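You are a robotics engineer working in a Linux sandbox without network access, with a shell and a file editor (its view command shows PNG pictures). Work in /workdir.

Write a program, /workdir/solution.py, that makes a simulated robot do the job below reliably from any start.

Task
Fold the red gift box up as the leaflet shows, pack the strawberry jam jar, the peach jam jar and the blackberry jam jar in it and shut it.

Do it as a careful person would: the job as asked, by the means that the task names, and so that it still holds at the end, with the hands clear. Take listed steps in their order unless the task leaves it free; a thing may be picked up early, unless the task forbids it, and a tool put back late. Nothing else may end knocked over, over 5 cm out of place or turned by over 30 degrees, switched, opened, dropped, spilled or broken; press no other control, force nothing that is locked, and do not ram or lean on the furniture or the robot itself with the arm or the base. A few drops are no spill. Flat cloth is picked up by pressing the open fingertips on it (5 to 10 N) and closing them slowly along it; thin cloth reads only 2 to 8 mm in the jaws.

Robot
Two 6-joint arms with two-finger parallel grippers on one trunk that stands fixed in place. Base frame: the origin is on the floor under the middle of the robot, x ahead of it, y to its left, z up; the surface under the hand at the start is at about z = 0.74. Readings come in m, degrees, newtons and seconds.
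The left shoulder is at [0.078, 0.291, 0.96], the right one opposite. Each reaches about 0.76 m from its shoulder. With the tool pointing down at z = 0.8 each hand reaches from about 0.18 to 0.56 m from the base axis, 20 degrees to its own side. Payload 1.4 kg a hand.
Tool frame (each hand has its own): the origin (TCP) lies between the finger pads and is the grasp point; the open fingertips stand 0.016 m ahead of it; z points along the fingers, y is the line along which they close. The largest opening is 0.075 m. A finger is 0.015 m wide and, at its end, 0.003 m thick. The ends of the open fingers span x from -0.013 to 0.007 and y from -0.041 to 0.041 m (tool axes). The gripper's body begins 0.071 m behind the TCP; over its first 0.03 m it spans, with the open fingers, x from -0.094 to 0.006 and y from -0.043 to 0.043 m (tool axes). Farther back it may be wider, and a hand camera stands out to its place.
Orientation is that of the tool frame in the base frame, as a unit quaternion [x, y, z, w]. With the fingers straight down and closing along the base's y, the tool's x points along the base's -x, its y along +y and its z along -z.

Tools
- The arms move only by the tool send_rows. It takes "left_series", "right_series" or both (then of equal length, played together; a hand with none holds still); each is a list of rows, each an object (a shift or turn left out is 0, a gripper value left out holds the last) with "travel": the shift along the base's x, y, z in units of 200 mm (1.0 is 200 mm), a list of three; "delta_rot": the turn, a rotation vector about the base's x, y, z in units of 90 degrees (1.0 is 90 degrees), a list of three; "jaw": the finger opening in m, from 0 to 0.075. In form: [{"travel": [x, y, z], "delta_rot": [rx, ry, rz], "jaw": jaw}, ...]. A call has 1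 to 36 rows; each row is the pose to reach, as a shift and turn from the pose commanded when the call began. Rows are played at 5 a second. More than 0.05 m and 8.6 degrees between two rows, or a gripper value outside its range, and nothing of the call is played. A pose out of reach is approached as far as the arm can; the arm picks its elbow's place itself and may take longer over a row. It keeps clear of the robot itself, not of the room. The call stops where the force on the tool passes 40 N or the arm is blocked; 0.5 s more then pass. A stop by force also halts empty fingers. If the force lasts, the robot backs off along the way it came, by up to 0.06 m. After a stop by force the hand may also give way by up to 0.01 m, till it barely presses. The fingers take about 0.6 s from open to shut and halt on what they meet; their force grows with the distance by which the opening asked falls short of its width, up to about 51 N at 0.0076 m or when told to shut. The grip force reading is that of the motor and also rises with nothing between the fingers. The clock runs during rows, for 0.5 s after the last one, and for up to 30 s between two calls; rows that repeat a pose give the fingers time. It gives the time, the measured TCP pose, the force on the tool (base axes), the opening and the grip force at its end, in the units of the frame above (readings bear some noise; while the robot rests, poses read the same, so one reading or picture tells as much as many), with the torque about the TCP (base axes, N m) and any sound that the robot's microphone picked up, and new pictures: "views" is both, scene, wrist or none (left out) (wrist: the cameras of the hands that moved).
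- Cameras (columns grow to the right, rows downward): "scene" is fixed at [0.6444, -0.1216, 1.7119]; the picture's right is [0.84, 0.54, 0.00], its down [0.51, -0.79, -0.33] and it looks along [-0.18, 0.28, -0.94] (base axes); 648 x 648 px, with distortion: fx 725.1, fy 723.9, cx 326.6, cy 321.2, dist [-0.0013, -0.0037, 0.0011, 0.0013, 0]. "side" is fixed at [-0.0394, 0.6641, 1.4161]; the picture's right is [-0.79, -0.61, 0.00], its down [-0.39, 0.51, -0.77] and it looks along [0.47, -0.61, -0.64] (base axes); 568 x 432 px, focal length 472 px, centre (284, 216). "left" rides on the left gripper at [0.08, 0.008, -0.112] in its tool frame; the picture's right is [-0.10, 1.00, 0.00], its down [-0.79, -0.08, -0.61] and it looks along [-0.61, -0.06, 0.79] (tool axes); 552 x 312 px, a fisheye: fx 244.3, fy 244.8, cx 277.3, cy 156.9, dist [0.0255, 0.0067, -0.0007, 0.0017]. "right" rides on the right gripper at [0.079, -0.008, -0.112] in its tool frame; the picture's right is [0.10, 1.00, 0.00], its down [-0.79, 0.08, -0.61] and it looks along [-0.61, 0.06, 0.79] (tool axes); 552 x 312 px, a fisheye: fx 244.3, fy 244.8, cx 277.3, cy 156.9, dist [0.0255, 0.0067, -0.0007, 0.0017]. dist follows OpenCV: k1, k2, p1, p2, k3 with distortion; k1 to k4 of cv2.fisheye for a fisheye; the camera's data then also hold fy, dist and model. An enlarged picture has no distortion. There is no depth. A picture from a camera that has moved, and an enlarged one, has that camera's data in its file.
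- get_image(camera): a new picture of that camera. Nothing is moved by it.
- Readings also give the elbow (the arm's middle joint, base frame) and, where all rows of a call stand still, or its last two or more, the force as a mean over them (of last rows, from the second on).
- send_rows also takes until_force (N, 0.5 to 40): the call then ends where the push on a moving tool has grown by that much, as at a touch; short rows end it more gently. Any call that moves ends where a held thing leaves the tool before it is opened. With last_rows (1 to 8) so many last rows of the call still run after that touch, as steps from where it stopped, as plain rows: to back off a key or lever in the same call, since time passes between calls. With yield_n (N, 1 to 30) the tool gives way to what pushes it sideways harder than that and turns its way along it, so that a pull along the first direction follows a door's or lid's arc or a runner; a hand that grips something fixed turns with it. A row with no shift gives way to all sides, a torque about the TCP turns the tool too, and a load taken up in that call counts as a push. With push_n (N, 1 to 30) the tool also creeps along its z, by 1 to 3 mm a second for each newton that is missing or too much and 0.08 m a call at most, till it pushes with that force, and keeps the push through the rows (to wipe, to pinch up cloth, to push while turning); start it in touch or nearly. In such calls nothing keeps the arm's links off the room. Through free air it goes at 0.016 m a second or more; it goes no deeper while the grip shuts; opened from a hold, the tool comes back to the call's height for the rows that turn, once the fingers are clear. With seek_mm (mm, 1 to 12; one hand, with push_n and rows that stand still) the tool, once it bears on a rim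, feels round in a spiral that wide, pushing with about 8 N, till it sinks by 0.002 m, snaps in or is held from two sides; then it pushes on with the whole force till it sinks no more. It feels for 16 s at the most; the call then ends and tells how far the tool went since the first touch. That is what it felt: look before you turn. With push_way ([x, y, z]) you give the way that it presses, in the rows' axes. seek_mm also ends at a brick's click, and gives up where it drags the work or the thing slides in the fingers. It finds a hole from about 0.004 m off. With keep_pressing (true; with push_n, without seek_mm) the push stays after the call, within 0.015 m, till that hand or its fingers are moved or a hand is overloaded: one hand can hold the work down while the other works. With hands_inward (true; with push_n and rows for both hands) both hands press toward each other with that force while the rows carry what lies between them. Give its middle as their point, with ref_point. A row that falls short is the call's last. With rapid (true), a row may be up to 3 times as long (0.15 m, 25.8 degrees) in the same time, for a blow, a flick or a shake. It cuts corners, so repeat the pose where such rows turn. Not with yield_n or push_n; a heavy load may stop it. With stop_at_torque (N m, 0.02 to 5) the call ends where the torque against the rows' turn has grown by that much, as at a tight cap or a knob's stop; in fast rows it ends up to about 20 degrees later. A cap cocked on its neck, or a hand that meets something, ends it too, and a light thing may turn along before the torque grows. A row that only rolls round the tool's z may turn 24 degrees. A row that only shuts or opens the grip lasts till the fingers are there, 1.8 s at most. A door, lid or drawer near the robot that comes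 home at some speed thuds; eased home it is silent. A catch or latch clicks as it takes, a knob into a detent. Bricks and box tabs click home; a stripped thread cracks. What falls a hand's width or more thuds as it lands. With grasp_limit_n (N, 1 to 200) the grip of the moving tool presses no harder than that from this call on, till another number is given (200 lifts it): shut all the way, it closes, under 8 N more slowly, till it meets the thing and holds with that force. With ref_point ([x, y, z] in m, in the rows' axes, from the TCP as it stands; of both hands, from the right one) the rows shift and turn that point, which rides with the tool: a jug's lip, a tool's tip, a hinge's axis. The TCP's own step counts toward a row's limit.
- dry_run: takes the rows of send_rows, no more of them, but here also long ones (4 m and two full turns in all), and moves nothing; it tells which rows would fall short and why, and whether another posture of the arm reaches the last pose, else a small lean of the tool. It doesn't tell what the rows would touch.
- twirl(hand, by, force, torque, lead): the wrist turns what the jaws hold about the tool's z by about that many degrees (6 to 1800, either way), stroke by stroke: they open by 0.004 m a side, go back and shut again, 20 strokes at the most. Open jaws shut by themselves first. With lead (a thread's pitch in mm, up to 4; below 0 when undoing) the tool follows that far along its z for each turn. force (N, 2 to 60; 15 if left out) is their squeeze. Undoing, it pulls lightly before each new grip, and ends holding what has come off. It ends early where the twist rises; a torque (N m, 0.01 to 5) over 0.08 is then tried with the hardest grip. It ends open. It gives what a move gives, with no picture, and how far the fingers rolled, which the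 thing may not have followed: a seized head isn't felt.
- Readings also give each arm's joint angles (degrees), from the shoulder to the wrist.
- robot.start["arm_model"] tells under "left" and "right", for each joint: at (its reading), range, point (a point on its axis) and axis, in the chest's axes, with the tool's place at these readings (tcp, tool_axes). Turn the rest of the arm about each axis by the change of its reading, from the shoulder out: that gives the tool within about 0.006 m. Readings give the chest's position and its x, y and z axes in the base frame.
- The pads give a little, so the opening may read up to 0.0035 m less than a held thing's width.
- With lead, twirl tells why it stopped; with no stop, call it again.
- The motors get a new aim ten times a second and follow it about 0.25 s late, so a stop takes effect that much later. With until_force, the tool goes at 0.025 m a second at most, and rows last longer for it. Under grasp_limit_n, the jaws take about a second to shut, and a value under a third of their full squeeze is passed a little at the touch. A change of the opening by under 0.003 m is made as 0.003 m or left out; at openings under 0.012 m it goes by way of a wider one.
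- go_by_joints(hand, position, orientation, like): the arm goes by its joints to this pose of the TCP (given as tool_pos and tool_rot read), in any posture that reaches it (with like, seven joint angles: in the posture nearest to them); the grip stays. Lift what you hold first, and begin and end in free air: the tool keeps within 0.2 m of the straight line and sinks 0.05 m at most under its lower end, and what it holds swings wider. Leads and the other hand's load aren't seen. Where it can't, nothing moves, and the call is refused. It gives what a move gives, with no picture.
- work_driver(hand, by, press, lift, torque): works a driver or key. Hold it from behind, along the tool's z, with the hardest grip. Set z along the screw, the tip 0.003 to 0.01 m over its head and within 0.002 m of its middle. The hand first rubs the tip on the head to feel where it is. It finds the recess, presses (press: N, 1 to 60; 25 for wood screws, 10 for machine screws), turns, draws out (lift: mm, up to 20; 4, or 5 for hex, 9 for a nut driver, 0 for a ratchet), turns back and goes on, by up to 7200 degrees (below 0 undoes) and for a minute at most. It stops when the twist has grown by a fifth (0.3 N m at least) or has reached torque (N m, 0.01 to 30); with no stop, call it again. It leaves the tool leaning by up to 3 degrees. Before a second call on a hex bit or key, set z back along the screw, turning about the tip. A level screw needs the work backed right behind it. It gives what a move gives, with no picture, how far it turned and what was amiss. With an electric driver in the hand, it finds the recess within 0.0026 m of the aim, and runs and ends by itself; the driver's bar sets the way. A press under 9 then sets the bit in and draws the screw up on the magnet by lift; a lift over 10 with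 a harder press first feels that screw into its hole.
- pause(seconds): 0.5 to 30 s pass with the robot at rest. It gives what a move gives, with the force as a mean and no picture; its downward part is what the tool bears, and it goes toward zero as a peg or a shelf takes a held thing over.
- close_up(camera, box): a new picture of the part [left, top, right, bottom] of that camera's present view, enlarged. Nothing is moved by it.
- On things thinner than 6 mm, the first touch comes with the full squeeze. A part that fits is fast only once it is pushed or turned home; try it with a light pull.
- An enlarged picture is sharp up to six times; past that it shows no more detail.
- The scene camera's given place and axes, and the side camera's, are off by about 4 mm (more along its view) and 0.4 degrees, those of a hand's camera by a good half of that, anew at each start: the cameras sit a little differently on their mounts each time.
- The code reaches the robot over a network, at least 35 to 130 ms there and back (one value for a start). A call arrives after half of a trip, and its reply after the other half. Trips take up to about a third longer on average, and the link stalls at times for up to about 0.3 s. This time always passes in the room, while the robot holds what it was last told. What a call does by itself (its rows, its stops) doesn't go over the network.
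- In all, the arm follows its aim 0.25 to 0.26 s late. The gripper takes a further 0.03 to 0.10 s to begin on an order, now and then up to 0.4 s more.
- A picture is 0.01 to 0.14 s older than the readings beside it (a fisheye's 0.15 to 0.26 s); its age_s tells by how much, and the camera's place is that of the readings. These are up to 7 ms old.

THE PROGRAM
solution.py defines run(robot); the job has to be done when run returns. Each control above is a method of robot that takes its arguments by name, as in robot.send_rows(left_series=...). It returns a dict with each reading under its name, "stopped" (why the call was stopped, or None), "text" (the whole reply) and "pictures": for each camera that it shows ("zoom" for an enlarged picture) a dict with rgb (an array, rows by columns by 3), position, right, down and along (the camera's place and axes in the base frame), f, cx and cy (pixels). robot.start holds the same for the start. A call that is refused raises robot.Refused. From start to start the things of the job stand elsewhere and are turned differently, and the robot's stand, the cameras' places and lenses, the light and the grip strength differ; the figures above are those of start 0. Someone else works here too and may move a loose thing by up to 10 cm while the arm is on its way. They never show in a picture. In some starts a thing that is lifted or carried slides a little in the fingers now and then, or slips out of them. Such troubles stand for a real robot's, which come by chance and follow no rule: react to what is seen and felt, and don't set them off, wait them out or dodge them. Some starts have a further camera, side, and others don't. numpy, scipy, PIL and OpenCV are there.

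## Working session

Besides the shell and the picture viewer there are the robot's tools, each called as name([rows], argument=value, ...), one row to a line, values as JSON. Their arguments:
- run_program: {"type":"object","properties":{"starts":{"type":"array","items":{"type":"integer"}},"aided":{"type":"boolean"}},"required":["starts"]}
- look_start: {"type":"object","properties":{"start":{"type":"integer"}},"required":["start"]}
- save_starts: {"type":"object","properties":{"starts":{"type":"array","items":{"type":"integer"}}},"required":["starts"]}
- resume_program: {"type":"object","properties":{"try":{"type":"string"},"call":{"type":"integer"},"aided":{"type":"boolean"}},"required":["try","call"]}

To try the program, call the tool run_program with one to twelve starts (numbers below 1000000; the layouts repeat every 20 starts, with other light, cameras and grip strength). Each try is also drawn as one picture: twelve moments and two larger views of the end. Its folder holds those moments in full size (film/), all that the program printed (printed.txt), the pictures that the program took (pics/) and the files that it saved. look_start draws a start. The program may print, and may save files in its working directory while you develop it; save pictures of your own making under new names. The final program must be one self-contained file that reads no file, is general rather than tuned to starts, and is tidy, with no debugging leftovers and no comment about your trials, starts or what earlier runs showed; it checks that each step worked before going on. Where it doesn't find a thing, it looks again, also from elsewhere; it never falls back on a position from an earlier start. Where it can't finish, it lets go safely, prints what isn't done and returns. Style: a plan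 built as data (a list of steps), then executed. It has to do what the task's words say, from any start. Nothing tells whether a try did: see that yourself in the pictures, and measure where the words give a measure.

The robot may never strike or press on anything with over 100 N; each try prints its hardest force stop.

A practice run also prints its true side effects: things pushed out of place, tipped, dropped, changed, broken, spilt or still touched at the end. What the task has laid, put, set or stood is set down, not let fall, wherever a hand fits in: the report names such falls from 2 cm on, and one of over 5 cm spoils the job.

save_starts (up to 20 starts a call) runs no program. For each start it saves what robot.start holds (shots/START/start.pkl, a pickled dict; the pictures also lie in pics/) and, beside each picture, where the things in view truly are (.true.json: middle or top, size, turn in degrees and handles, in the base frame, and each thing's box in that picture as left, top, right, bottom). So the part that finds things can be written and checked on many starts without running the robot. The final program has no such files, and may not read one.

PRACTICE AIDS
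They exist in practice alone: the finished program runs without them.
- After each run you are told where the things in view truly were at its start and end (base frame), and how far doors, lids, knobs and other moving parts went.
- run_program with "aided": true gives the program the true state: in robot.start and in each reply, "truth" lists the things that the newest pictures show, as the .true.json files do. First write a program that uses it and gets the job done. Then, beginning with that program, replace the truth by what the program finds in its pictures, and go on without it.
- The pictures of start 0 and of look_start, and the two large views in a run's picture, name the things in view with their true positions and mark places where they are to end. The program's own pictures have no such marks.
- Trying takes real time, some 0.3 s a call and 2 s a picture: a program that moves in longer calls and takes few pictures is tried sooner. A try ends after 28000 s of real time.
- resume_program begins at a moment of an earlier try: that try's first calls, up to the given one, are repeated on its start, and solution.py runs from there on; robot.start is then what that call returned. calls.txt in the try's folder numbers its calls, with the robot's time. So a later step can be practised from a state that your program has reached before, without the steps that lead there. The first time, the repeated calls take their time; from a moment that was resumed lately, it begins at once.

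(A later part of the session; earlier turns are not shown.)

```bash
cd /workdir; cat src/d_vision.py src/e_rig.py
```

```text
# ---------------------------------------------------------------- pictures

class View:
    """A picture, its camera's pose, and which pixels show red card or bare table."""

    def __init__(self, picture, T=None):
        self.picture = picture
        self.T = camera_pose(picture) if T is None else T
        self.rgb = cv2.GaussianBlur(picture['rgb'].astype('f4'), (0, 0), 0.8)
        r, g, b = np.moveaxis(self.rgb, 2, 0)
        warm, yellow = (r - g) / (r + g + 10), (g - b) / (g + b + 10)
        self.red = (warm > 0.27) & (yellow < 0.2) & (r > 22)
        wood = (warm < 0.2) & (yellow > 0.07) & (g > 45)
        hue = [np.median(c[wood]) if wood.any() else 0 for c in (warm, yellow)]
        self.wood = wood & (warm < hue[0] + 0.09) & (yellow > 0.62 * hue[1])

    def project(self, points, T=None):
        p, T = self.picture, self.T if T is None else T
        d = (np.reshape(points, (-1, 3)) - T[:3, 3]) @ T[:3, :3]
        k = p.get('dist')
        if p.get('model') == 'fisheye':
            r = np.hypot(d[:, 0], d[:, 1]) + 1e-9
            t = np.arctan2(r, d[:, 2])
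            xy = d[:, :2] * (t * np.polyval([*k[3::-1], 1], np.minimum(t * t, 2.5)) / r)[:, None]
        else:
            xy = d[:, :2] / np.maximum(d[:, 2:], 1)
            if k is not None:
                x, y = xy.T
                r2 = np.minimum(x * x + y * y, 2)
                g = 1 + r2 * (k[0] + r2 * k[1])
                xy = np.c_[x * g + 2 * k[2] * x * y + k[3] * (r2 + 2 * x * x),
                           y * g + k[2] * (r2 + 2 * y * y) + 2 * k[3] * x * y]
        return xy * [p['f'], p.get('fy', p['f'])] + [p['cx'], p['cy']]

    def from_above(self, image, xs, ys, z):
        """The image as a map of the level plane at z; index it by [x, y]."""
        gx, gy = np.meshgrid(xs, ys, indexing='ij')
        pixels = self.project(np.stack([gx, gy, np.full(gx.shape, z)], -1))
        return sample(image, pixels.reshape(*gx.shape, 2))

    def draw(self, placed, names=PANELS, mask=None):
        """The outline of panels, as this camera would see it."""
        mask = np.zeros(self.red.shape, 'u1') if mask is None else mask.copy()
        for name in names:
            rim = RIMS[name]
            faces = self.project(apply(placed[name], np.vstack([rim - Z, rim + Z])))
            for polygon in np.clip(faces * 8, -2e4, 2e4).round().astype('i4').reshape(2, -1, 2):
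                cv2.fillPoly(mask, [polygon], 1, shift=3)
        return mask

    def rim_points(self, placed):
        """Points of the box's silhouette: their panels, places and outward normals in the picture."""
        mask, found = self.draw(placed), []
        for index, (name, rim) in enumerate(RIMS.items()):
            T = placed[name]
            points = apply(T, (rim[1:] + rim[:-1]) / 2)
            u = self.project(points)
            along = unit(self.project(points + unit(np.diff(rim, axis=0)) @ T[:3, :3].T) - u)
            thick = self.project(points + T[:3, 2]) - u
            for normal in (along[:, ::-1] * [1, -1], along[:, ::-1] * [-1, 1]):
                edge = points + T[:3, 2] * CARD / 2 * np.sign((thick * normal).sum(1))[:, None]
                found.append(np.c_[np.full(len(edge), index), edge, normal])
        found = np.vstack(found)
        beyond = self.project(found[:, 1:4])[:, None] + found[:, None, 4:] * np.array([1.6, 3, 5])[:, None]
        found = found[sample(1 - mask, beyond).min(1) > 0.5]
        return found[:, 0].astype(int), found[:, 1:4], found[:, 4:]

    def find_rim(self, points, normals, reach, T=None):
        """Look along the normals for where red card meets the table."""
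        steps = np.arange(-reach - 3, reach + 3.01, 0.5)
        u = self.project(points, T)
        pixels = u[:, None] + normals[:, None] * steps[:, None]
        green = sample(self.rgb[..., 1], pixels)
        fits = (sample(self.red, pixels)[:, :-12] > 0.6) & (sample(self.wood, pixels)[:, 12:] > 0.6)
        rise = (green[:, 7:-5] - green[:, 5:-7]) / (green[:, 12:] + 5)
        offset, good = strongest(rise, fits, steps[6:-6])
        return u + normals * offset[:, None], good


def sample(image, pixels):
    pixels = np.asarray(pixels, 'f4')
    return cv2.remap(image.astype('f4'), pixels[..., 0], pixels[..., 1], cv2.INTER_LINEAR)


def strongest(rise, fits, steps):
    """For each row of rise, the place of its best peak between the steps, and whether it has one."""
    score = np.where(fits, rise * (1 - 0.3 * abs(steps) / steps[-1]), 0)
    rows, best = np.arange(len(rise)), np.clip(score.argmax(1), 1, len(steps) - 2)
    before, peak, after = (rise[rows, best + k] for k in (-1, 0, 1))
    nudge = 0.25 * (before - after) / np.minimum(before - 2 * peak + after, -1e-6)
    return steps[best] + nudge, (score[rows, best] > 0.06) & (abs(nudge) < 0.8)


def locate_camera(view, B, reaches, spread):
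    """The camera's true pose, from the outline of the flat blank at B; also how many edge points agree."""
    placed, x = frames(FLAT, B), np.zeros(6)
    _, points, normals = view.rim_points(placed)
    for reach in reaches:
        if len(points) < 30:
            return view.T, 0
        seen, good = view.find_rim(points, normals, reach, view.T @ twist(x))
        if good.sum() < 30:
            return view.T, 0

        def misses(x):
            return ((view.project(points[good], view.T @ twist(x)) - seen[good]) * normals[good]).sum(1)
        x, miss, _ = solve_robustly(misses, x, reach / 5, spread)
    return view.T @ twist(x), int((abs(miss) < 0.6).sum())


def search_box(view, angles, around=None):
    """The rough place (x, y, yaw) of the box with these folds, anywhere on the table or around a place."""
    cell, size = 5, 321
    centre = np.array([400.0, 150.0]) if around is None else around[:2]
    xs, ys = (c + cell * (np.arange(size) - size // 2) for c in centre)
    evidence = view.from_above(view.red.astype('f4') - view.wood, xs, ys, TABLE)
    reach = 70 if around is None else 28
    best = (-np.inf, None)
    for yaw in np.arange(-180, 180, 4.0) if around is None else around[2] + np.arange(-48, 49, 4.0):
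        mask = view.draw(frames(angles, on_table(*centre, yaw)))
        shape = view.from_above(mask, xs[90:-90], ys[90:-90], TABLE)
        score = cv2.matchTemplate(evidence, shape, cv2.TM_CCORR)[90 - reach:91 + reach, 90 - reach:91 + reach]
        cells = np.unravel_index(score.argmax(), score.shape)
        if score.max() > best[0]:
            best = (score.max(), np.r_[centre + cell * (np.array(cells) - reach), yaw])
    return best[1]


def fit_box(views, place, angles, doubts, reaches=(8, 5, 3, 2)):
    """Fit the box's place, and the folds named in doubts (with their spreads), to its silhouette.

    Gives the place, the angles, how uncertain each unknown stays and the share of the rim that agrees.
    """
    names = list(doubts)
    mean = np.r_[place, [angles[name] for name in names]]
    spread = np.r_[20, 20, 10, list(doubts.values())]
    hangs_on = np.array([[name in lineage(panel) for name in names] for panel in PANELS]).reshape(len(PANELS), -1)
    x = mean.copy()
    for reach in reaches:
        B = on_table(*x[:3])
        placed = frames({**angles, **dict(zip(names, x[3:]))}, B)
        misses, slopes, scales, in_sight = [np.zeros(0)], [np.zeros((0, len(x)))], [np.zeros(0)], 0
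        for view in views:
            panels, points, normals = view.rim_points(placed)
            if not len(points):
                continue
            near = 2.5 if view.picture.get('model') == 'fisheye' else 1
            seen, good = view.find_rim(points, normals, reach * near)
            u = view.project(points)
            in_sight += (sample(view.red | view.wood, u[:, None] + normals[:, None] * [[-3], [3]]).min(1) > 0.5).sum()
            motions = [np.tile(X, (len(points), 1)), np.tile(Y, (len(points), 1)),
                       np.cross(Z, points - B[:3, 3]) * np.radians(1)]
            for k, name in enumerate(names):
                T, panel = placed[name], PANELS[name]
                swing = np.cross(T[:3, :3] @ panel.axis, points - apply(T, panel.crease))
                motions.append(swing * np.radians(1) * hangs_on[panels, k, None])
            slope = np.array([((view.project(points + m / 10) - u) * normals).sum(1) * 10 for m in motions]).T
            misses.append(((u - seen) * normals).sum(1)[good])
            slopes.append(slope[good])
            scales.append(np.full(good.sum(), reach * near / 3))
        miss, slope, scale = np.concatenate(misses), np.vstack(slopes), np.concatenate(scales)
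        x0 = x
        x, miss, doubt = solve_robustly(lambda x: miss + slope @ (x - x0), x, scale, spread, mean)
    agreeing = (abs(miss) < 1.5 * scale).sum()
    return x[:3], {**angles, **dict(zip(names, x[3:]))}, doubt, agreeing / max(in_sight, 25)


# ---------------------------------------------------------------- moving

Aim = namedtuple('Aim', 'T push jaw', defaults=(FREE, None))


def lean(toward, tilt, camera):
    """Tool axes: the fingers point down, tilted toward a level direction; the camera's side is given."""
    x = unit([camera[0], camera[1], 0])
    return rot(np.cross(unit([toward[0], toward[1], 0]), Z), tilt) @ np.c_[x, np.cross(-Z, x), -Z]


def backed(aim, distance):
    """The same aim, drawn back along the fingers and without its push."""
    return Aim(aim.T @ shift(0, 0, -distance), FREE, aim.jaw)


def raised(aim, height):
    return Aim(shift(0, 0, height) @ aim.T, FREE, aim.jaw)


class Rig:
    """Both arms, and the calls that move them."""

    def __init__(self, robot):
        self.robot = robot
        self.arms = {side: Arm(robot.start, side) for side in HANDS}
        self.clicks = 0

    def move(self, hand, aims, speed=20, spin=5, rest=2, **options):
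        """Take the tool through the aims on straight lines, by at most speed mm and spin degrees a row."""
        arm, rows = self.arms[hand], []
        last, row = Aim(arm.aim, arm.row.push, arm.row.jaw), arm.row
        for aim in aims:
            aim = aim._replace(jaw=last.jaw if aim.jaw is None else aim.jaw)
            distance, angle = apart(last.T, aim.T)
            count = int(np.ceil(max(distance / speed, angle / spin, norm((aim.push - last.push)[:3]) / 2.5,
                                    abs(aim.jaw - last.jaw) / max(speed, 5), 0.1)))
            for t in np.arange(1, count + 1) / count:
                push = last.push + t * (aim.push - last.push)
                q = arm.solve(blend(last.T, aim.T, t), row.q, row.way, push)
                way = np.clip(row.way + (q - row.q) / 0.12, -1, 1)
                row = arm.make_row(q, way, push, last.jaw + t * (aim.jaw - last.jaw))
                rows.append(row)
            last = aim
        return self.play({hand: rows + [row] * rest}, **options)

    def swing(self, routes, jaw=None, rest=2, **options):
        """Take free arms through postures, joint by joint."""
        plans = {}
        for hand, route in routes.items():
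            arm = self.arms[hand]
            arm.bias, row, plans[hand] = np.zeros(6), arm.row, []
            for goal in route:
                for q in np.linspace(row.q, goal, int(abs(goal - row.q).max() / 6.5) + 2)[1:]:
                    way = np.clip(row.way + (q - row.q) / 0.12, -1, 1)
                    row = arm.make_row(q, way, FREE, row.jaw if jaw is None else jaw)
                    plans[hand].append(row)
        count = max(map(len, plans.values())) + rest
        return self.play({hand: rows + rows[-1:] * (count - len(rows)) for hand, rows in plans.items()}, **options)

    def grip(self, hand, jaw, force=200, rows=4):
        """Move the fingers alone; gives the opening at which they end."""
        arm = self.arms[hand]
        self.play({hand: [arm.row._replace(jaw=jaw)] * rows}, grasp_limit_n=force)
        return arm.gap

    def settle(self, hand, tolerance=0.8):
        """Nudge a free arm until it has got to where it is aimed."""
        arm = self.arms[hand]
        for _ in range(4):
            distance, angle = apart(arm.now @ shift(TIP), arm.aim @ shift(TIP))
            if distance < tolerance and angle < tolerance / 2:
                break
            row, miss = arm.row, arm.row.q - arm.q
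            off = abs(miss) > 0.06
            arm.bias = np.clip(arm.bias + miss * (off & (miss * row.way > 0)), -1, 1)
            self.play({hand: [arm.make_row(row.q, np.where(off, np.sign(miss), row.way), row.push, row.jaw)] * 2})

    def play(self, plans, views='none', **options):
        queue, commands = [], {hand: self.arms[hand].row.command for hand in plans}
        for rows in zip(*plans.values()):
            rows = dict(zip(plans, rows))
            count = int(max(max(np.divide(apart(commands[h], rows[h].command), (46, 8.2))) for h in rows)) + 1
            queue += [{h: row._replace(command=blend(commands[h], row.command, k / count)) for h, row in rows.items()}
                      for k in range(1, count + 1)]
            commands = {h: row.command for h, row in rows.items()}
        slips = 0
        while queue:
            batch = queue[:36]
            series = {hand + '_series': [self.order(hand, rows[hand]) for rows in batch] for hand in plans}
            if views != 'none' and len(queue) <= 36:
                options['views'] = views
            reply = self.robot.send_rows(**series, **options)
            for arm in self.arms.values():
                arm.read(reply)
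            for hand, row in batch[-1].items():
                self.arms[hand].row = row
            self.clicks += 'click' in str(reply.get('heard'))
            stop = reply['stopped'] or next((key for key in reply if 'out of reach' in key), None)
            if not stop:
                queue = queue[36:]
                continue
            for hand in plans:
                arm = self.arms[hand]
                arm.row = Row(read_pose(reply, hand), arm.q, np.zeros(6), FREE, arm.row.jaw)
            slips += 1
            if 'left the tool' not in stop or slips > 3:
                raise Trouble(stop)
            done = int(''.join(filter(str.isdigit, stop.split('row')[-1][:4])) or 1)
            return self.play({h: [rows[h] for rows in queue[min(done, len(batch)) - 1:]] for h in plans}, **options)
        return reply

    def order(self, hand, row):
        start = self.arms[hand].row.command
        return {'travel': list((row.command[:3, 3] - start[:3, 3]) / 200),
                'delta_rot': list(turn_of(row.command[:3, :3] @ start[:3, :3].T) / 90),
                'jaw': float(row.jaw) / 1000}
```

```bash
cd /workdir; cat dev/prim.py dev/push.py
```

```text
def fpt(o,d,gap,out=0):
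    """tool point at the tip of the finger that lies toward box direction d"""
    return np.array([0,np.sign(o[:,1]@[d[0],d[1],0])*(gap/2+out),0.016])
def local(h,pt,panel):
    return (apply(inv(frames(S.ang,S.now)[panel])@c.arm[h].T,pt)*1e3).round(1)
def Q(h,xy,out,cam,gap,roll,panel,squeeze=10,press=15,w=3,l0=-3.2,pics=False,psi=0):
    """finger 1's pad at xy; finger 2 toward out"""
    a=c.arm[h]; o=lambda ln:rot(np.cross((*out,0),(0,0,1)),ln)@lean(-np.array(cam),psi,cam); inn=-np.array(out); Fz=(0,0,-press)
    fpt=lambda o,d,gap:np.array([0.006*(psi>0),np.sign(o[:,1]@[d[0],d[1],0])*gap/2,0.016]); pt=fpt(o(0),inn,gap)
    z=lambda n:0
    c.travel(h,P(*xy,70,o(l0),pt=pt),{h:gap},grasp_limit_n=200)
    c.move({h:[P(*xy,8,o(l0),pt=pt)]},jaw={h:gap},v=0.02); c.servo(h)
    G=P(*xy,4,o(l0),pt=pt)
    c.move({h:[G,(G,P(*xy,4,o(l0),Fz,pt*[1,l0>-1,1])[1])]},v=0.002); rep('press',pt=pt)
    c.move({h:[(a.aim,a.W)]},jaw={h:0},settle=4,grasp_limit_n=7)
    c.move({h:[(a.aim,a.W)]},jaw={h:0},settle=2,grasp_limit_n=squeeze)
    pt=fpt(o(0),inn,c.last[h+'_finger_gap']); rep('squeeze',pt=pt)
    if c.last[h+'_finger_gap']<0.04: roll=(0,); print('Q MISSED')
    xy=apply(inv(S.B)@a.T,pt)[:2]*1e3; z('sq')
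    for r in roll:
        g=c.last[h+'_finger_gap']
        c.move({h:[P(*xy,4+2*np.sin(np.radians(r)),o(r),Fz,pt)]},w=w); rep(f"roll{r} S{c.last[h+'_grasp_force']}",pt=pt); z(f'r{r}')
        if c.last[h+'_finger_gap']<g-0.008: break
    pt=fpt(o(0),inn,0.075)
    c.move({h:[P(*xy,8,o(r),pt=pt)]},jaw={h:0.075},settle=4,v=0.003); pass
    return o,pt,xy
def hold(h,xy,toward,tilt,cam,gap=0.05,press=15,via=80):
    o=lean(toward,tilt,cam); z=4+6*abs(o[2,0])+3*abs(o[2,1])
    c.travel(h,P(*xy,via,o),{h:gap}); c.move({h:[P(*xy,z+4,o)]}); c.move({h:[P(*xy,z,o),P(*xy,z,o,(0,0,-press))]},v=0.003)
def on(panel,xyz,ang):
    T=frames({**S.ang,**ang})[panel]; return apply(T,np.array(xyz)/1000)*1e3,T[:3,2]
def face(panel,ang):
    """hinge point, direction along the panel (away from hinge), inner normal: box frame, mm"""
    _,p,ax,_=PANELS[panel]; T=frames({**S.ang,**ang})[panel]
    return apply(T,np.array([*p,1.5])/1000)*1e3,T[:3,:3]@np.cross((0,0,1),(*ax,0)),T[:3,2]
def hook(e,u,n,o,lap):
    """fingertip place that bears on a panel with edge e; o tool axes"""
    d=-o[:,2]; k=np.cross(u,n); d=unit(d-k*(d@k))
    return e-1.5*n-lap*(d if d@n>0 else u)
def up(h,dz,jaw=None,**kw):
    a=c.arm[h]; c.move({h:[pose(a.aim[:3,:3],a.aim[:3,3]+[0,0,dz])]},jaw={h:jaw} if jaw is not None else {},**kw)
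def drag(h,x,y,yaw,cam=(-1,0),px=-80,press=10):
    o=lean((1,0),0,cam); F=(0,0,-press); B0=S.B; B1=pose(rot((0,0,1),yaw),(x,y,TABLE))
    c.travel(h,P(px,0,70,o),{h:0.075}); c.move({h:[P(px,0,8,o)]}); c.move({h:[P(px,0,3,o),P(px,0,3,o,F)]},v=0.003); rep('dragpress')
    path=[]
    for S.B in steps(B0,B1,0.012,4): path.append(P(px,0,3,o,F))
    for i in range(0,len(path),8): c.move({h:path[i:i+8]}); rep('dragged')
    c.move({h:[P(px,0,3,o)]}); up(h,0.07); rep('lifted','scene',sync=True)
def park(h):
    s=1 if h=='left' else -1; c.travel(h,pose(lean((1,0),0,(-1,0)),(0.3,s*0.42,0.97)))
LEN={'front':57.6,'tuck':50.6,'innerL':55.3,'innerR':55.3}
def total(panel,ang): return ang.get(panel,0)+total(PANELS[panel][0],ang) if panel else 0
class Grip:
    """a pinch on a flap: s along the crease (box axis), r from it; upright is the hand when the flap stands"""
    def __init__(g,h,panel,s,upright): g.h,g.panel,g.s,g.r,g.up=h,panel,s,LEN[panel]-7,upright; g.ax=np.array([*PANELS[panel][2],0.])
    def __call__(g,ang,F=None,r=None,theta=None,off=0):
        A={**{k:0 for k in S.ang},**ang}; p,u,n=face(g.panel,A); th=total(g.panel,A) if theta is None else theta
        return P(*(p+abs(g.ax)*g.s+u*(g.r if r is None else r)+n*off),rot(g.ax,th-90)@g.up,F,np.zeros(3))
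    def take(g,rest,theta=40,gap=0.02):
        h=g.h; L=LEN[g.panel]; A={g.panel:rest}; G=g(A,theta=theta,off=1.3); back=G@pose(p=(0,0,-0.045))
        c.travel(h,pose(back[:3,:3],back[:3,3]+[0,0,0.03]),{h:gap},grasp_limit_n=200); c.move({h:[back,G@pose(p=(0,0,-0.035))]}); c.servo(h); c.move({h:[G]},v=0.008); rep('straddle')
        c.move({h:[g({g.panel:theta-3},theta=theta)]},jaw={h:0.012},v=0.005); rep('lifted')
        c.move({h:[g({g.panel:theta})]},jaw={h:0},grasp_limit_n=30,settle=5); rep('pinch')
    def carry(g,ang,x,y,yaw,dz=0.003):
        B0=S.B; B1=pose(rot((0,0,1),yaw),(x,y,TABLE)); path=[]
        for B in [B0]+steps(B0,B1,0.015,5): S.B=pose(p=(0,0,dz))@B; path.append(g(ang))
        S.B=B1; c.move({g.h:path+[g(ang)]}); rep('carried')
    def release(g,ang,gap=0.02,by=0.05):
        h=g.h; c.move({h:[g(ang)]}); c.move({h:[g(ang)]},jaw={h:gap},grasp_limit_n=200,settle=3); c.move({h:[g(ang)@pose(p=(0,0,-by))]}); rep('released','scene',sync=True)
SIDE={-1:'L',1:'R'}
def ear_path(e,f,angles,wall=None,rho=31,r=27):
    """e: side, f: -1 front / +1 back"""
    n='ear_'+'fb'[f>0]+SIDE[e]; out=[]; A=[]; D=lambda a:np.array([-e*np.cos(np.radians(a)),np.sin(np.radians(a))])
    for a in angles:
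        w=wall or (np.interp(a,[0,40,90,130,165],[80,88,80,64,56]) if f>0 else 88)
        ang={n:a,('front','back')[f>0]:w}; rho=np.interp(a,[70,130],[26,31]); p,nn=on(n,(e*(87.4+rho),f*(46.6+r),1.5),ang)
        az,cam,ln=(np.interp(a,[0,20,50,80,120,170],v) for v in ([15,28,40,45,48,48],[275,283,295,295,270,245],[57,57,55,55,55,53])) if f>0 else (np.interp(a,[90,160],[5,-22]),*((185,45) if e>0 else (355,30)))
        out.append(P(*(p-nn*np.interp(a,[110,170],[5,2]) if a>0 else p+[0,f*(38 if f>0 else 22),2]),lean(D(az),ln,D(cam)),nn*np.interp(a,[0,5,20,150,175],[0,1,2.3,2.3,1]) if a>0 else None)); A.append(ang)
    return out,A
def ears(h,e,fs=(1,-1)):
    for f in fs:
        w=('front','back')[f>0]
        p0,_=ear_path(e,f,(0,),S.ang[w]); path,A=ear_path(e,f,np.linspace(5,172 if f>0 else 182,12))
        far=pose(p=S.B[:3,:3]@[e*0.035,f*0.012,0.035])@p0[0]; audit(h,[between(far,p0[0],t) for t in (0,0.3,0.6,1)],0)
        c.travel(h,far,{h:0},grasp_limit_n=10); c.move({h:p0})
        c.move({h:path[:7]},v=0.008); rep('a95'); c.move({h:path[7:]},v=0.008); rep('a170','scene')
        o=S.B[:3,:3].T@path[-1][0][:3,:3]; c.move({h:[P(e*66,f*14,38,o),P(e*76,f*4,66,o),P(e*130,0,90,o)]}); rep('out','scene',sync=True)
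def pull(h,e):
    o=rot((1,0,0),8)@lean((-e,0),35,(e,0)); x=e*50
    c.travel(h,P(e*175,20,135,o),{h:0},grasp_limit_n=10); c.move({h:[P(e*175,150,135,o),P(x,145,125,o)]},v=0.03); rep('behind')
    c.move({h:[P(x,42,125,o)]},v=0.012); rep('pull','scene'); c.move({h:[P(x,80,125,o),P(e*175,80,135,o),P(e*185,0,135,o)]}); rep('out','scene',sync=True)
def roll_pose(e,outer,fold,ln,gap,lap=20,off=0,psi=30,pad=False,top=None,y=0):
    n='inner'+SIDE[e]; top=np.interp(fold,[20,55,140,180],[0,10,14,90]) if top is None else top
    ang={'outer'+SIDE[e]:outer,'top'+SIDE[e]:top,n:fold-top}; p,u,nn=face(n,ang); o=rot((0,e,0),ln)@lean((0,1),psi,(0,-1))
    d=np.array([e*np.sin(np.radians(ln)),0,np.cos(np.radians(ln))]); k=np.array([e*d[2],0,-e*d[0]]); edge=p+u*58-1.5*nn
    back=d-0.17*k; th=outer+fold
    tip=edge-lap*back+2.5*k if back@nn>0 else edge-lap*u+k*np.interp(th,[110,150],[2.5,0])
    if pad: tip=edge-lap*(d if d@nn>0 else u)
    return P(*(tip+off*k+[0,y,0]),o,pt=fpt(o,(e if pad else -e,0),gap)),ang,tip,o
def deep(e,outer,theta,gap,rad=59,psi=23,y=-12,off=0):
    o=rot((0,e,0),90-theta)@lean((0,1),psi,(0,-1)); p,u,n=face('outer'+SIDE[e],{'outer'+SIDE[e]:outer}); t=np.radians(theta)
    pt=fpt(o,(e,0),gap)+[0.006,0,0]
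    return P(*(p+58.5*u+[0,y,0]+(rad-58.5)*np.array([e*np.cos(t),0,np.sin(t)])+(1.5+off)*np.array([e*np.sin(t),0,-np.cos(t)])),o,pt=pt),pt
def roll_gap(e,ang,tip,ln):
    d=np.array([e*np.sin(np.radians(ln)),0,np.cos(np.radians(ln))]); k=np.array([e*d[2],0,-e*d[0]]); p,u,n=face('outer'+SIDE[e],ang)
    X=p+np.linspace(0,60,61)[:,None]*u-1.5*n-tip; X=X[X@d>0]
    return (X@k).max()/1000 if len(X) else 0.06
def prop(e,outer,ln,gap,lap,psi=30,y=-5,F=0):
    """outer fingertip on the outer wall, lap below its top"""
    o=rot((0,e,0),ln)@lean((0,1),psi,(0,-1)); p,u,n=face('outer'+SIDE[e],{'outer'+SIDE[e]:outer}); d=np.array([e*np.sin(np.radians(ln)),0,np.cos(np.radians(ln))])
    pt=fpt(o,(e,0),gap)+[0.006,0,0]
    return P(*(p+59*u-1.5*n-lap*(d if d@n>0 else u)+[0,y,0]),o,n*F if F else None,pt=pt),pt
def clamp(h,e,to=None):
    g=Grip(h,'front',e*60,lean((-e,0),32,(e,0))); g.r=46; a=S.ang['front']; G=g({'front':a}); back=G@pose(p=(0,0,-0.06))
    c.travel(h,pose(back[:3,:3],back[:3,3]+[0,0,0.02]),{h:0.03},grasp_limit_n=200); c.move({h:[back,G]},v=0.012); rep('straddle')
    c.move({h:[G]},{h:0},settle=4); c.move({h:[g({'front':90})]},v=0.006)
    if to: rep('pinched',sync=True); g.carry({'front':90},*to)
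    c.move({h:[g({'front':90},(0,0,-8))]},v=0.006); rep('clamped','scene',sync=True); return g
def unclamp(h):
    a=c.arm[h]; G=a.T; c.move({h:[G]}); c.move({h:[G]},{h:0.03},grasp_limit_n=200,settle=3); c.move({h:[G@pose(p=(0,0,-0.06))]}); rep('unclamped')
def roll(h,e,stay=False):
    g=0.06; K=dict(pad=True,psi=15,y=-12); k='left' if h=='right' else 'right'
    G,_,tip,o=roll_pose(e,0,20,32,g,lap=16,off=5,**K); po=fpt(o,(e,0),g)
    c.travel(h,G@pose(p=(0,0,-0.05)),{h:g},grasp_limit_n=200); c.move({h:[G@pose(p=(0,0,-0.02))]}); c.servo(h); c.move({h:[G]},v=0.008); rep('under',pt=po)
    path=[roll_pose(e,b,np.interp(b,[0,6],[32,55]),32,g,lap=np.interp(b,[0,15],[17,22]),**K)[0] for b in (0,3,6,15,25,40,55,70)]
    c.move({h:path},v=0.01); rep('b70',pt=po)
    G,po=deep(e,42,50,g,rad=80,off=3); c.move({h:[roll_pose(e,45,35,35,g,lap=30,**K)[0],G,deep(e,42,50,g,off=2)[0]]},v=0.008)
    for g in (0.034,0.008): G,po=deep(e,42,48,g,off=1); c.move({h:[G]},{h:g},v=0.012)
    c.servo(h); G,po=deep(e,42,46,0.003); c.move({h:[G]},{h:0},settle=4); rep('pinch',pt=po)
    c.move({h:[deep(e,b,t,0.003)[0] for b,t in ((33,65),(20,82),(8,95),(2,101),(0,105))]},w=4,v=0.006); rep('creased',pt=po)
    c.move({h:[deep(e,30,92,0.003)[0]]},w=5,v=0.008)
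    G,po=prop(e,28,5,0.03,3,23,-12); c.move({h:[G]},{h:0.03}); rep('open',pt=po)
    g=0.075; G,po=prop(e,30,25,g,11,25,-10); c.move({h:[G]},{h:g},v=0.015); rep('wide',pt=po)
    c.move({h:[prop(e,b,l,g,9,25,-10,F)[0] for b,l,F in ((40,38,0.5),(55,50,1),(70,58,2),(80,62,2.5),(88,62,2.5))]},v=0.008); rep('b87',pt=po)
    for g,l,lap,psi,F in ((0.046,60,9,25,2.5),(0.046,25,12,30,1.5),(0.043,10,14,30,1),(0.038,0,20,30,0),(0.03,0,28,30,0),(0.02,0,33,30,0)):
        G,po=prop(e,89,l,g,lap,psi,-10,F); c.move({h:[G]},{h:g},v=0.006,settle=2); rep('close',pt=po)
        if c.last[h+'_finger_gap']>g+0.005: raise SystemError
    rep('g20',pt=po); G,po=prop(e,90,0,0.009,36,30,-10)
    c.move({h:[prop(e,97,-7,0.009,36,30,-10)[0]]},{h:0},v=0.004); rep('rock',pt=po); c.move({h:[G]},v=0.004); rep('hard',pt=po); mark()
    c.move({h:[G]},{h:0},grasp_limit_n=6,settle=3); rep('light',pt=po)
    for F in (7,10,13):
        F=np.array([0,0,-F]); c.move({h:[(G,np.r_[F,np.cross(G[:3,:3]@po,F)])]},settle=2); rep('press',pt=po)
        if c.last.get('heard'): break
    a=c.arm[h]
    if stay: G=a.T; c.move({h:[(G,np.r_[0,0,-8,0,0,0])]},{h:0},grasp_limit_n=30); rep('stay',pt=po,sync=True); return
    G=a.T; c.move({h:[G]},v=0.01); c.move({h:[G]},{h:0.025},grasp_limit_n=200,settle=3); rep('open'); c.move({h:[G@pose(p=(0,0,-0.08))]})
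    rep('out','scene',sync=True); mark()
def away(h,e):
    a=c.arm[h]; c.move({h:[a.aim,pose(a.aim[:3,:3],a.aim[:3,3]+[0,0,0.09])]}); c.move({h:[pose(a.aim[:3,:3],a.aim[:3,3]+S.B[:3,0]*e*0.1)]})
def crease_inner(h,e):
    o,pt,xy=Q(h,(e*151,-5),(e,0),(0,-1),0.072,(52,),'inner'+SIDE[e],psi=27)
    c.move({h:[P(e*165,-5,40,o(45),pt=pt),P(e*165,-10,90,o(20),pt=pt),P(e*150,-10,130,o(0),pt=pt)]}); rep('up','scene',sync=True)
def ready(h,e): c.travel(h,P(e*170,-40,130,lean((-e,0.5),20,(e*0.5,-1))))
def leave(h,e): unclamp(h); ready(h,e)
MIDDLE=np.array([0,0.045]); GYRATION=0.135
EDGES=[((s*x/1000,y/1000),(s*nx,ny)) for s in (-1,1) for x,y,nx,ny in ((185,-42.1,0,1),(185,42.1,0,-1),(211,22,-1,0),(211,-22,-1,0),(129.4,-66,-1,0),(129.4,66,-1,0),
    (74.6,207,-1,0),(100,180.1,-0.33,-0.94),(30,245.2,0,-1),(10,245.2,0,-1),(28,-104.2,0,1),(55,-104.2,0,1),(82,-104.2,0,1))]
def turn(v,a): return np.stack([v[...,0]*np.cos(a)-v[...,1]*np.sin(a),v[...,0]*np.sin(a)+v[...,1]*np.cos(a)],-1)
def push_table(step=0.015,n=12):
    rows=[]
    for p,nrm in EDGES:
        for off in (0,):
            d=turn(np.array(nrm,float),np.radians(off)); r=p-MIDDLE; w=(r[0]*d[1]-r[1]*d[0])/GYRATION**2
            k=step/np.linalg.norm(d+w*np.array([-r[1],r[0]])); v=(d-w*np.array([-MIDDLE[1],MIDDLE[0]]))*k; a=w*k*np.arange(n+1)
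            xy=np.vstack([[0,0],np.cumsum(turn(v,(a[:-1]+a[1:])/2),0)]); rows.append((p,nrm,np.c_[xy,a]))
    return [np.array(x) for x in zip(*rows)]
PUSH_AT,PUSH_WAY,PUSH_MOVE=push_table()
def plan_pushes(now,goal,blank_ok,finger_ok,depth=4,beam=40):
    cost=lambda s:np.hypot(np.linalg.norm(s[...,:2]-goal[:2],axis=-1),(s[...,2]-goal[2])*0.15)
    floor=min(0,blank_ok(now))-0.002; states=np.array([now]); plans=[[]]; best=(cost(states)[0],[])
    for level in range(depth):
        s=states[:,None,None]; N=np.concatenate([s[...,:2]+turn(PUSH_MOVE[None,...,:2],s[...,2]),s[...,2:]+PUSH_MOVE[None,...,2:]],-1)
        ok=np.logical_and.accumulate((blank_ok(N)>floor)&finger_ok(N[...,:2]+turn((PUSH_AT-0.015*PUSH_WAY)[None,:,None],N[...,2])),-1)
        C=np.where(ok,cost(N),9); C[...,0]=9; keep=[]; seen=set()
        for i in zip(*np.unravel_index(np.argsort(C,None)[:2000],C.shape)):
            cell=tuple((N[i]/[0.025,0.025,0.15]).round())
            if C[i]<9 and cell not in seen and len(keep)<beam: seen.add(cell); keep.append(i)
        if not keep: break
        states=np.array([N[i] for i in keep]); plans=[plans[i[0]]+[i[1:]] for i in keep]
        if C[keep[0]]+0.008*(level+1)<best[0]: best=(C[keep[0]]+0.008*(level+1),plans[0])
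    return best
def flat(B): return np.array([*B[:2,3],np.arctan2(B[1,0],B[0,0])])
def lift(s): return pose(rot((0,0,1),np.degrees(s[2])),(*s[:2],TABLE))
def push(h,i,n,press=3):
    p,d=PUSH_AT[i]*1e3,PUSH_WAY[i]; B0=S.B; ch=c.arm[h].ch; F=(0,0,-press)
    def path(o):
        out=[]
        for m in PUSH_MOVE[i][:n+1]: S.B=B0@pose(rot((0,0,1),np.degrees(m[2])),(*m[:2],0)); out.append(P(*(p-3*d),0.5,o))
        S.B=B0; return out
    o=max((lean(d,0,(s*d[1],-s*d[0])) for s in (1,-1)),key=lambda o:min(ch.margin(ch.posture(G)) for G in path(o)))
    c.travel(h,P(*(p-12*d),50,o),{h:0},grasp_limit_n=10); c.move({h:[P(*(p-12*d),5,o)]}); c.move({h:[P(*(p-12*d),0.5,o)]},v=0.003); rep('down')
    c.move({h:path(o)},v=0.008,settle=3); S.B=B0@pose(rot((0,0,1),np.degrees(PUSH_MOVE[i][n][2])),(*PUSH_MOVE[i][n][:2],0)); rep('pushed')
    c.move({h:[P(*(p-8*d),3,o),P(*(p-8*d),50,o)]}); rep('lifted','scene',sync=True)
def shove(h,x,y,yaw):
    HULL=OUT[cv2.convexHull(OUT.astype('f4'),returnPoints=False)[:,0]]
    def blank_ok(N):
        X=N[...,None,:2]+turn(HULL,N[...,None,2]); return np.min([0.61-X[...,0].max(-1),X[...,1].min(-1)+0.15,N[...,0]-0.28],0)
    finger_ok=lambda X:(X[...,0]>0.23)&(np.linalg.norm(X-[0.06,0.3],axis=-1)<0.48)
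    for k in range(7):
        e,plan=plan_pushes(flat(S.B),np.array([x,y,np.radians(yaw)]),blank_ok,finger_ok); print('check plan',flat(S.B),round(e,3),[(PUSH_AT[i],n) for i,n in plan])
        if not plan: break
        push(h,*plan[0])
```

```bash
cd /workdir; for f in head e13 e14 e16 e17 c1; do echo "#### $f"; cat dev/$f.py; done; cat dev/mk.sh
```

```text
#### head
class S: pass
def setup(robot):
    global c,L,R,rb
    rb=robot; c=Ctl(robot,pickle.load(open('/workdir/shots/10/start.pkl','rb'))); cal=pickle.load(open('/workdir/dev/cal10.pkl','rb'))
    for h in cal: c.arm[h].cal=cal[h]
    L,R=c.arm['left'],c.arm['right']; S.ang={n:0 for n in PANELS}; S.k=0; S.B=None
    if robot.start['clock']>0:
        import os; f=key(robot.start); f=f if os.path.exists(f) else '/workdir/dev/state/%.1f.pkl'%robot.start['clock']
        st=pickle.load(open(f,'rb'))
        for h in c.arm: c.arm[h].__dict__.update(st[h])
        S.ang=st['ang']; S.B=st['B']
    else: see(robot.start['truth']); S.B=S.now
def key(r): return '/workdir/dev/state/%.1f_%.0f.pkl'%(r['clock'],sum(r['left_joint angles'])+sum(r['right_joint angles']))
def mark(n=''):
    r=rb.pause(seconds=0.5); c.last=r
    for a in c.arm.values(): a.update(r)
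    st={h:{k:v for k,v in a.__dict__.items() if k!='ch'} for h,a in c.arm.items()}; st.update(ang=S.ang,B=S.B)
    pickle.dump(st,open(key(r),'wb')); print('MARK',n,'clock',r['clock'])
def see(t):
    S.ang.update({TN[k]:v for k,v in angles(t).items()})
    b=[x for x in t if x['name']=='red gift box']
    if b: S.now=boxT(t); S.z=(round((b[0]['centre'][2]-TABLE)*1e3),b[0]['tilt'])
def P(x,y,z,o,F=None,pt=TIP):
    T=at(apply(S.B,np.array([x,y,z])/1000),S.B[:3,:3]@o,pt)
    if F is None: return T
    F=S.B[:3,:3]@np.array(F,float); return T,np.r_[F,np.cross(T[:3,:3]@pt,F)]
def rep(n,pic=None,pt=TIP,sync=False):
    r=c.last; old=dict(S.ang)
    for cam in (pic or '').split():
        r2=rb.get_image(camera=cam); cv2.imwrite(f'p{S.k:02d}_{n}_{cam}.png',r2['pictures'][cam]['rgb'][:,:,::-1]); see(r2['truth'])
    if not pic: see(r['truth'])
    S.k+=1; D=inv(S.B)@S.now; i=lambda v:','.join('%.0f'%x for x in v)
    print(n,*[f"{h[0]}({i(apply(inv(S.now)@c.arm[h].T,pt if h==c.moved[0] else TIP)*1e3)}) F({i(S.B[:3,:3].T@r[h+'_wrist_force'])}) g{r[h+'_finger_gap']*1e3:.1f}" for h in c.moved],*[f'{k}={v:.1f}' for k,v in S.ang.items() if abs(v-old.get(k,0))>0.4],'box',i([*D[:2,3]*1e3,np.degrees(np.arctan2(D[1,0],D[0,0])),*S.z]),r.get('sound') or r.get('heard') or '')
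    if sync: S.B=S.now
def zoom(n,h,pt,half=26):
    p=rb.start['pictures'].get(h) or pickle.load(open('/workdir/shots/10/start.pkl','rb'))['pictures'][h]; u=project(p,pt,c.arm[h].mount)[0]
    if hasattr(rb,'close_up'):
        z=rb.close_up(camera=h,box=[int(u[0]-half),int(u[1]-half),int(u[0]+half),int(u[1]+half)])['pictures']['zoom']
        cv2.imwrite(f'z{S.k:02d}_{n}.png',z['rgb'][:,:,::-1])
def check(h,G,gap,ang=None,skip=()):
    a=c.arm[h]; G=G[0] if isinstance(G,tuple) else G; q=a.ch.posture(G); e=a.ch.margin(q)<0
    d=clearance(apply(G,hand_points(gap)),S.ang if ang is None else ang,S.B,skip)
    print('  check',h,q is not None and q.round(),'MISS' if e>1e-3 else '',{k:round(v*1e3) for k,v in d.items() if v<0.012},'xmin %.2f'%apply(G,hand_points(gap))[:,0].min())

from scipy.spatial.distance import cdist
def body(h,G,gap):
    a=c.arm[h]; q=a.ch.posture(G)
    if q is None: return None
    T,J,A=a.ch.fk(q,True); H=apply(G,hand_points(gap)[::2]); K=np.vstack([np.linspace(u,v,8) for u,v in zip([J[1],J[2],J[3],J[4]],[J[2],J[3],J[4],J[5]])])
    return np.vstack([H,K]),np.r_[np.zeros(len(H)),np.full(len(K),0.04)],q
def audit(h,path,gap,other=None,angs=None,skip=()):
    o='left' if h=='right' else 'right'; O=body(o,c.arm[o].aim if other is None else other[0],c.arm[o].jaw if other is None else other[1]); w={}
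    for i,G in enumerate(path):
        G=G[0] if isinstance(G,tuple) else G; g=gap[i] if np.ndim(gap) else gap; b=body(h,G,g)
        if b is None: print('  check',h,i,'unreachable'); continue
        X,r,q=b; d=clearance(X[r==0],{**S.ang,**(angs[i] if angs else {})},S.B,skip); d['joints']=c.arm[h].ch.margin(q)/1e3
        d['arms']=(cdist(X,O[0])-r[:,None]-O[1]).min(); d['mount']=(np.hypot(np.maximum(X[:,0]-0.15,0),np.maximum(X[:,2]-0.93,0))-r)[:-32].min()
        for k,v in d.items():
            if v<w.get(k,(1,))[0]: w[k]=(v,i)
    print('  check',h,{k:(round(v*1e3),i) for k,(v,i) in w.items() if v<0.008 or k in('arms','joints','mount')})
def run(robot):
    setup(robot)
    try: main()
    except SystemError: print('ABORT')
#### e13
def main():
    h='left'; out=(0,-1); cam=(-1,0)
    park('right'); shove(h,0.375,0.22,-5); mark()
    c.travel(h,P(-25,-75,60,lean(out,0,cam)))
    o,pt,xy=Q(h,(-25,-42),out,cam,0.068,(12,27,42,55),'front',l0=-3.2)
    mark()
    c.move({h:[P(-25,-60,50,o(30),pt=pt)]})
    o=lambda l,psi=25:rot((-1,0,0),l)@lean((1,0),psi,cam)
    def grip(a,r=35,z=1.5,F=None,rel=90,pt=TIP):
        p,n=on('front',(-25,-46.6-r,z),{'front':a}); return P(*p,o(a-rel),F,pt)
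    c.move({h:[P(-25,-115,60,o(-30)),grip(40,62),grip(40)]},jaw={h:0.03},v=0.01); rep('straddle')
    c.move({h:[grip(40)]},jaw={h:0},grasp_limit_n=30,settle=5); rep('pinch','left',sync=True); mark()
    for a0,a in ((45,70),(75,100),(105,125),(130,145)):
        c.move({h:[grip(b,F=(0,0,-6)) for b in np.arange(a0,a+1,5)]},w=4); rep(f'to{a}',sync=True)
    mark()
    for g,rel in ((0.008,100),(0.014,112),(0.02,125),(0.03,145)):
        pt=fpt(o(0),out,g); c.move({h:[grip(148,z=0,pt=pt,rel=rel,F=(0,0,-5))]},jaw={h:g},grasp_limit_n=200); rep('opened',pt=pt)
    for a in (155,160,165):
        c.move({h:[grip(a,z=0,rel=a,pt=pt,F=(0,0,-6))]},v=0.002,settle=3); rep(f'push{a}',pt=pt)
    c.move({h:[grip(a,z=0,rel=a,pt=pt,r=40) for a in (150,130,120,110)]+[grip(100,z=0,rel=100,pt=pt,r=70)]},jaw={h:0.05}); up(h,0.05); rep('free','scene'); mark()
#### e14
def main():
    h='left'; cam=(-1,0)
    g=Grip(h,'front',30,lean((1,0),25,cam)); c.move({h:[P(-25,-60,70,lean((0,-1),30,cam))]}); g.take(S.ang['front'])
    for a0,a1 in ((40,70),(70,100),(100,125),(125,146)):
        c.move({h:[g({'front':a},(0,0,-4)) for a in np.linspace(a0,a1,7)]},w=4); rep(f'to{a1}')
    c.move({h:[g({'front':a}) for a in range(135,79,-5)]},w=4); rep('back')
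    g.carry({'front':82},0.385,0.16,-24); g.release({'front':84}); mark()
    c.travel(h,P(30,215,70,lean((0,1),0,cam)))
    o,pt,xy=Q(h,(30,190),(0,1),cam,0.062,(55,),'tuck')
    c.move({h:[P(30,200,50,o(30),pt=pt)]}); rep('up',sync=True)
    hold('right',(172,12),(0,1),42,(0,-1),0.03,16); rep('hold'); mark()
    g=Grip(h,'tuck',25,lean((1,0),40,cam)); g.take(S.ang['tuck'])
    A=lambda a:{'back':a,'lid':np.interp(a,[0,15,100,143],[0,11,9,0]),'tuck':np.interp(a,[0,15,60,100,143],[40,30,30,12,8])}
    for a0,a1 in ((0,20),(20,50),(50,80),(80,102)):
        c.move({h:[g(A(a)) for a in np.linspace(a0,a1,8)]},w=4); rep(f'to{a1}')
    mark(); c.move({h:[g(A(104),(0,0,-5))]}); rep('bear')
    a=R.aim; c.move({'right':[a,a@pose(p=(0,0,-0.08))]}); park('right'); c.moved=[h]; rep('alone')
    for a0,a1 in ((104,115),(115,125),(125,135),(135,143),(143,150)):
        c.move({h:[g(A(a),(0,0,-4)) for a in np.linspace(a0,a1,6)]},w=4); rep(f'to{a1}')
    c.move({h:[g(A(a)) for a in np.linspace(143,105,6)]+[g({'back':82,'tuck':25})]},w=4); rep('back','scene'); mark()
    g.carry({'back':82,'tuck':25},0.37,0.12,-85); g.release({'back':82,'tuck':25}); mark()
#### e16
def main():
    h='left'; cam=(-1,0)
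    c.travel(h,P(8,215,70,lean((0,1),0,cam)))
    o,pt,xy=Q(h,(8,190),(0,1),cam,0.062,(55,),'tuck')
    c.move({h:[P(8,200,50,o(30),pt=pt)]}); rep('up',sync=True)
    hold('right',(80,7),(0,1),38,(-1,0),0.0,11); rep('hold'); mark()
    g=Grip(h,'tuck',8,lean((1,0),42,cam)); g.take(S.ang['tuck'])
    A=lambda a:{'back':a,'lid':np.interp(a,[0,15,100,143],[0,11,6,0]),'tuck':np.interp(a,[0,15,50,100,143],[40,30,25,5,8])}
    for a0,a1 in ((0,20),(20,50),(50,80),(80,102)):
        c.move({h:[g(A(a)) for a in np.linspace(a0,a1,8)]},w=4); rep(f'to{a1}')
    mark(); c.move({h:[g(A(104),(0,0,-5))]}); rep('bear')
    a=R.aim; c.move({'right':[a,a@pose(p=(0,0,-0.08))]}); park('right'); c.moved=[h]; rep('alone')
    for a0,a1 in ((104,115),(115,125),(125,135),(135,143),(143,150)):
        c.move({h:[g(A(a),(0,0,-4)) for a in np.linspace(a0,a1,6)]},w=4); rep(f'to{a1}')
    c.move({h:[g(A(a)) for a in np.linspace(143,105,6)]+[g({'back':82,'tuck':25})]},w=4); rep('back','scene'); mark()
    g.carry({'back':82,'tuck':25},0.37,0.12,-85); g.release({'back':82,'tuck':25}); mark()
#### e17
def ears(h,e):
    for f,ln,az in ((1,55,25),(-1,48,5)):
        d=np.array([-e*np.cos(np.radians(az)),np.sin(np.radians(az))]); o=lean(d,ln,-d); w=('front','back')[f>0]
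        p0,_=ear_path(e,f,(0,),S.ang[w],o,0.042,rho=34); path,A=ear_path(e,f,np.arange(10,146,15),80,o,0.042,rho=32)
        far=p0[0]@pose(p=(0,0,-0.05))
        c.travel(h,far,{h:0.042},grasp_limit_n=200); c.move({h:p0}); rep('behind')
        c.move({h:path[:3]},v=0.008); rep('a40'); c.move({h:path[3:6]},v=0.008); rep('a85'); c.move({h:path[6:]},v=0.008); rep('a145')
        c.move({h:[P(e*120,0,35,o)]}); c.move({h:[P(e*165,0,75,o)]}); rep('out','scene',sync=True)
def main():
    h='left'; up(h,0.04)
    for e in (-1,1):
        o,pt,xy=Q(h,(e*151,-5),(e,0),(0,-1),0.072,(52,),'inner'+SIDE[e],psi=27)
        c.move({h:[P(e*165,-5,40,o(45),pt=pt),P(e*165,-10,90,o(20),pt=pt)]}); rep('up','scene',sync=True)
        c.move({h:[P(e*150,-10,130,o(0),pt=pt)]})
    c.move({h:[P(-150,-10,130,o(0),pt=pt),P(-200,-10,130,lean((1,0),30,(-1,0)))]}); mark()
    d=unit([-0.4,1]); hold('right',(55,0),d,35,-d,0.042,11,via=100); rep('hold'); mark()
    ears(h,-1); mark()
#### c1
import pickle
def run(robot):
    rig=Rig(robot); log={'start':robot.start,'shots':[]}
    routes={}
    for h,s in (('left',1),('right',-1)):
        a=rig.arms[h]; routes[h]=[a.chain.posture(pose(lean(X,0,(-0.6,-s*0.8)),(230,s*540,980)))]
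    rig.swing(routes)
    r=robot.get_image(camera='scene'); v=View(r['pictures']['scene']); log['scene']=r
    place=fit_box([v],search_box(v,FLAT),FLAT,{})[0]; B=on_table(*place)
    u=v.project(apply(B,np.vstack(list(RIMS.values())))); c=(u.min(0)+u.max(0))/2; w=(u.max(0)-u.min(0)).max()/2+10
    log['zoom']=robot.close_up(camera='scene',box=[int(x) for x in np.clip([*(c-w),*(c+w)],0,647)])
    u=v.project([420,-170,779])[0]; log['jars']=robot.close_up(camera='scene',box=[int(x) for x in np.clip([*(u-130),*(u+130)],0,647)])
    rng=np.random.default_rng(1); rim=apply(B,np.vstack(list(RIMS.values()))[::4]); mid=apply(B,[0,30,0])
    for h,s in (('left',1),('right',-1)):
        a=rig.arms[h]; probe=View(robot.start['pictures'][h]); cands=[]; home=a.row.q
        for k in range(300):
            p=(mid+[380,140+s*90,TABLE])/2+np.r_[rng.uniform(-90,90,2),rng.uniform(75,120)]
            R=lean(heading(rng.uniform(0,360)),rng.uniform(0,55),heading(180+rng.uniform(-100,100))); G=pose(R,p-R@TIP); q=a.chain.posture(G)
            if a.chain.margin(q)<12: continue
            P,rad=a.body(q,75); H=P[rad==0]
            if H[:,0].min()<200 or H[:,2].min()<TABLE+60 or ((P[:,0]+rad>570)&(P[:,2]<990)).any(): continue
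            u=probe.project(rim,G@a.mount)
            if ((abs(u[:,0]-276)<240)&(u[:,1]>5)&(u[:,1]<200)).mean()>0.5: cands.append(q)
        cands=np.array(cands); pick=[cands[norm(cands-cands.mean(0),axis=1).argmin()]]
        while len(pick)<10: pick.append(cands[cdist(cands*[2,2,2,1,1,.6],np.array(pick)*[2,2,2,1,1,.6]).min(1).argmax()])
        order=[pick.pop(0)]
        while pick: order.append(pick.pop(int(np.argmin([abs(q-order[-1]).max() for q in pick]))))
        for q in order:
            r=rig.swing({h:[q]},rest=3,views='wrist'); log['shots'].append((h,a.q,tuple(a.row),r))
        rig.swing({h:[home]}); print(h,len(cands),r['clock'])
    pickle.dump(log,open('log.pkl','wb'))
cd /workdir; cat dev/lib.py dev/box.py dev/arm.py dev/head.py dev/prim.py dev/push.py dev/$1.py > solution.py
```

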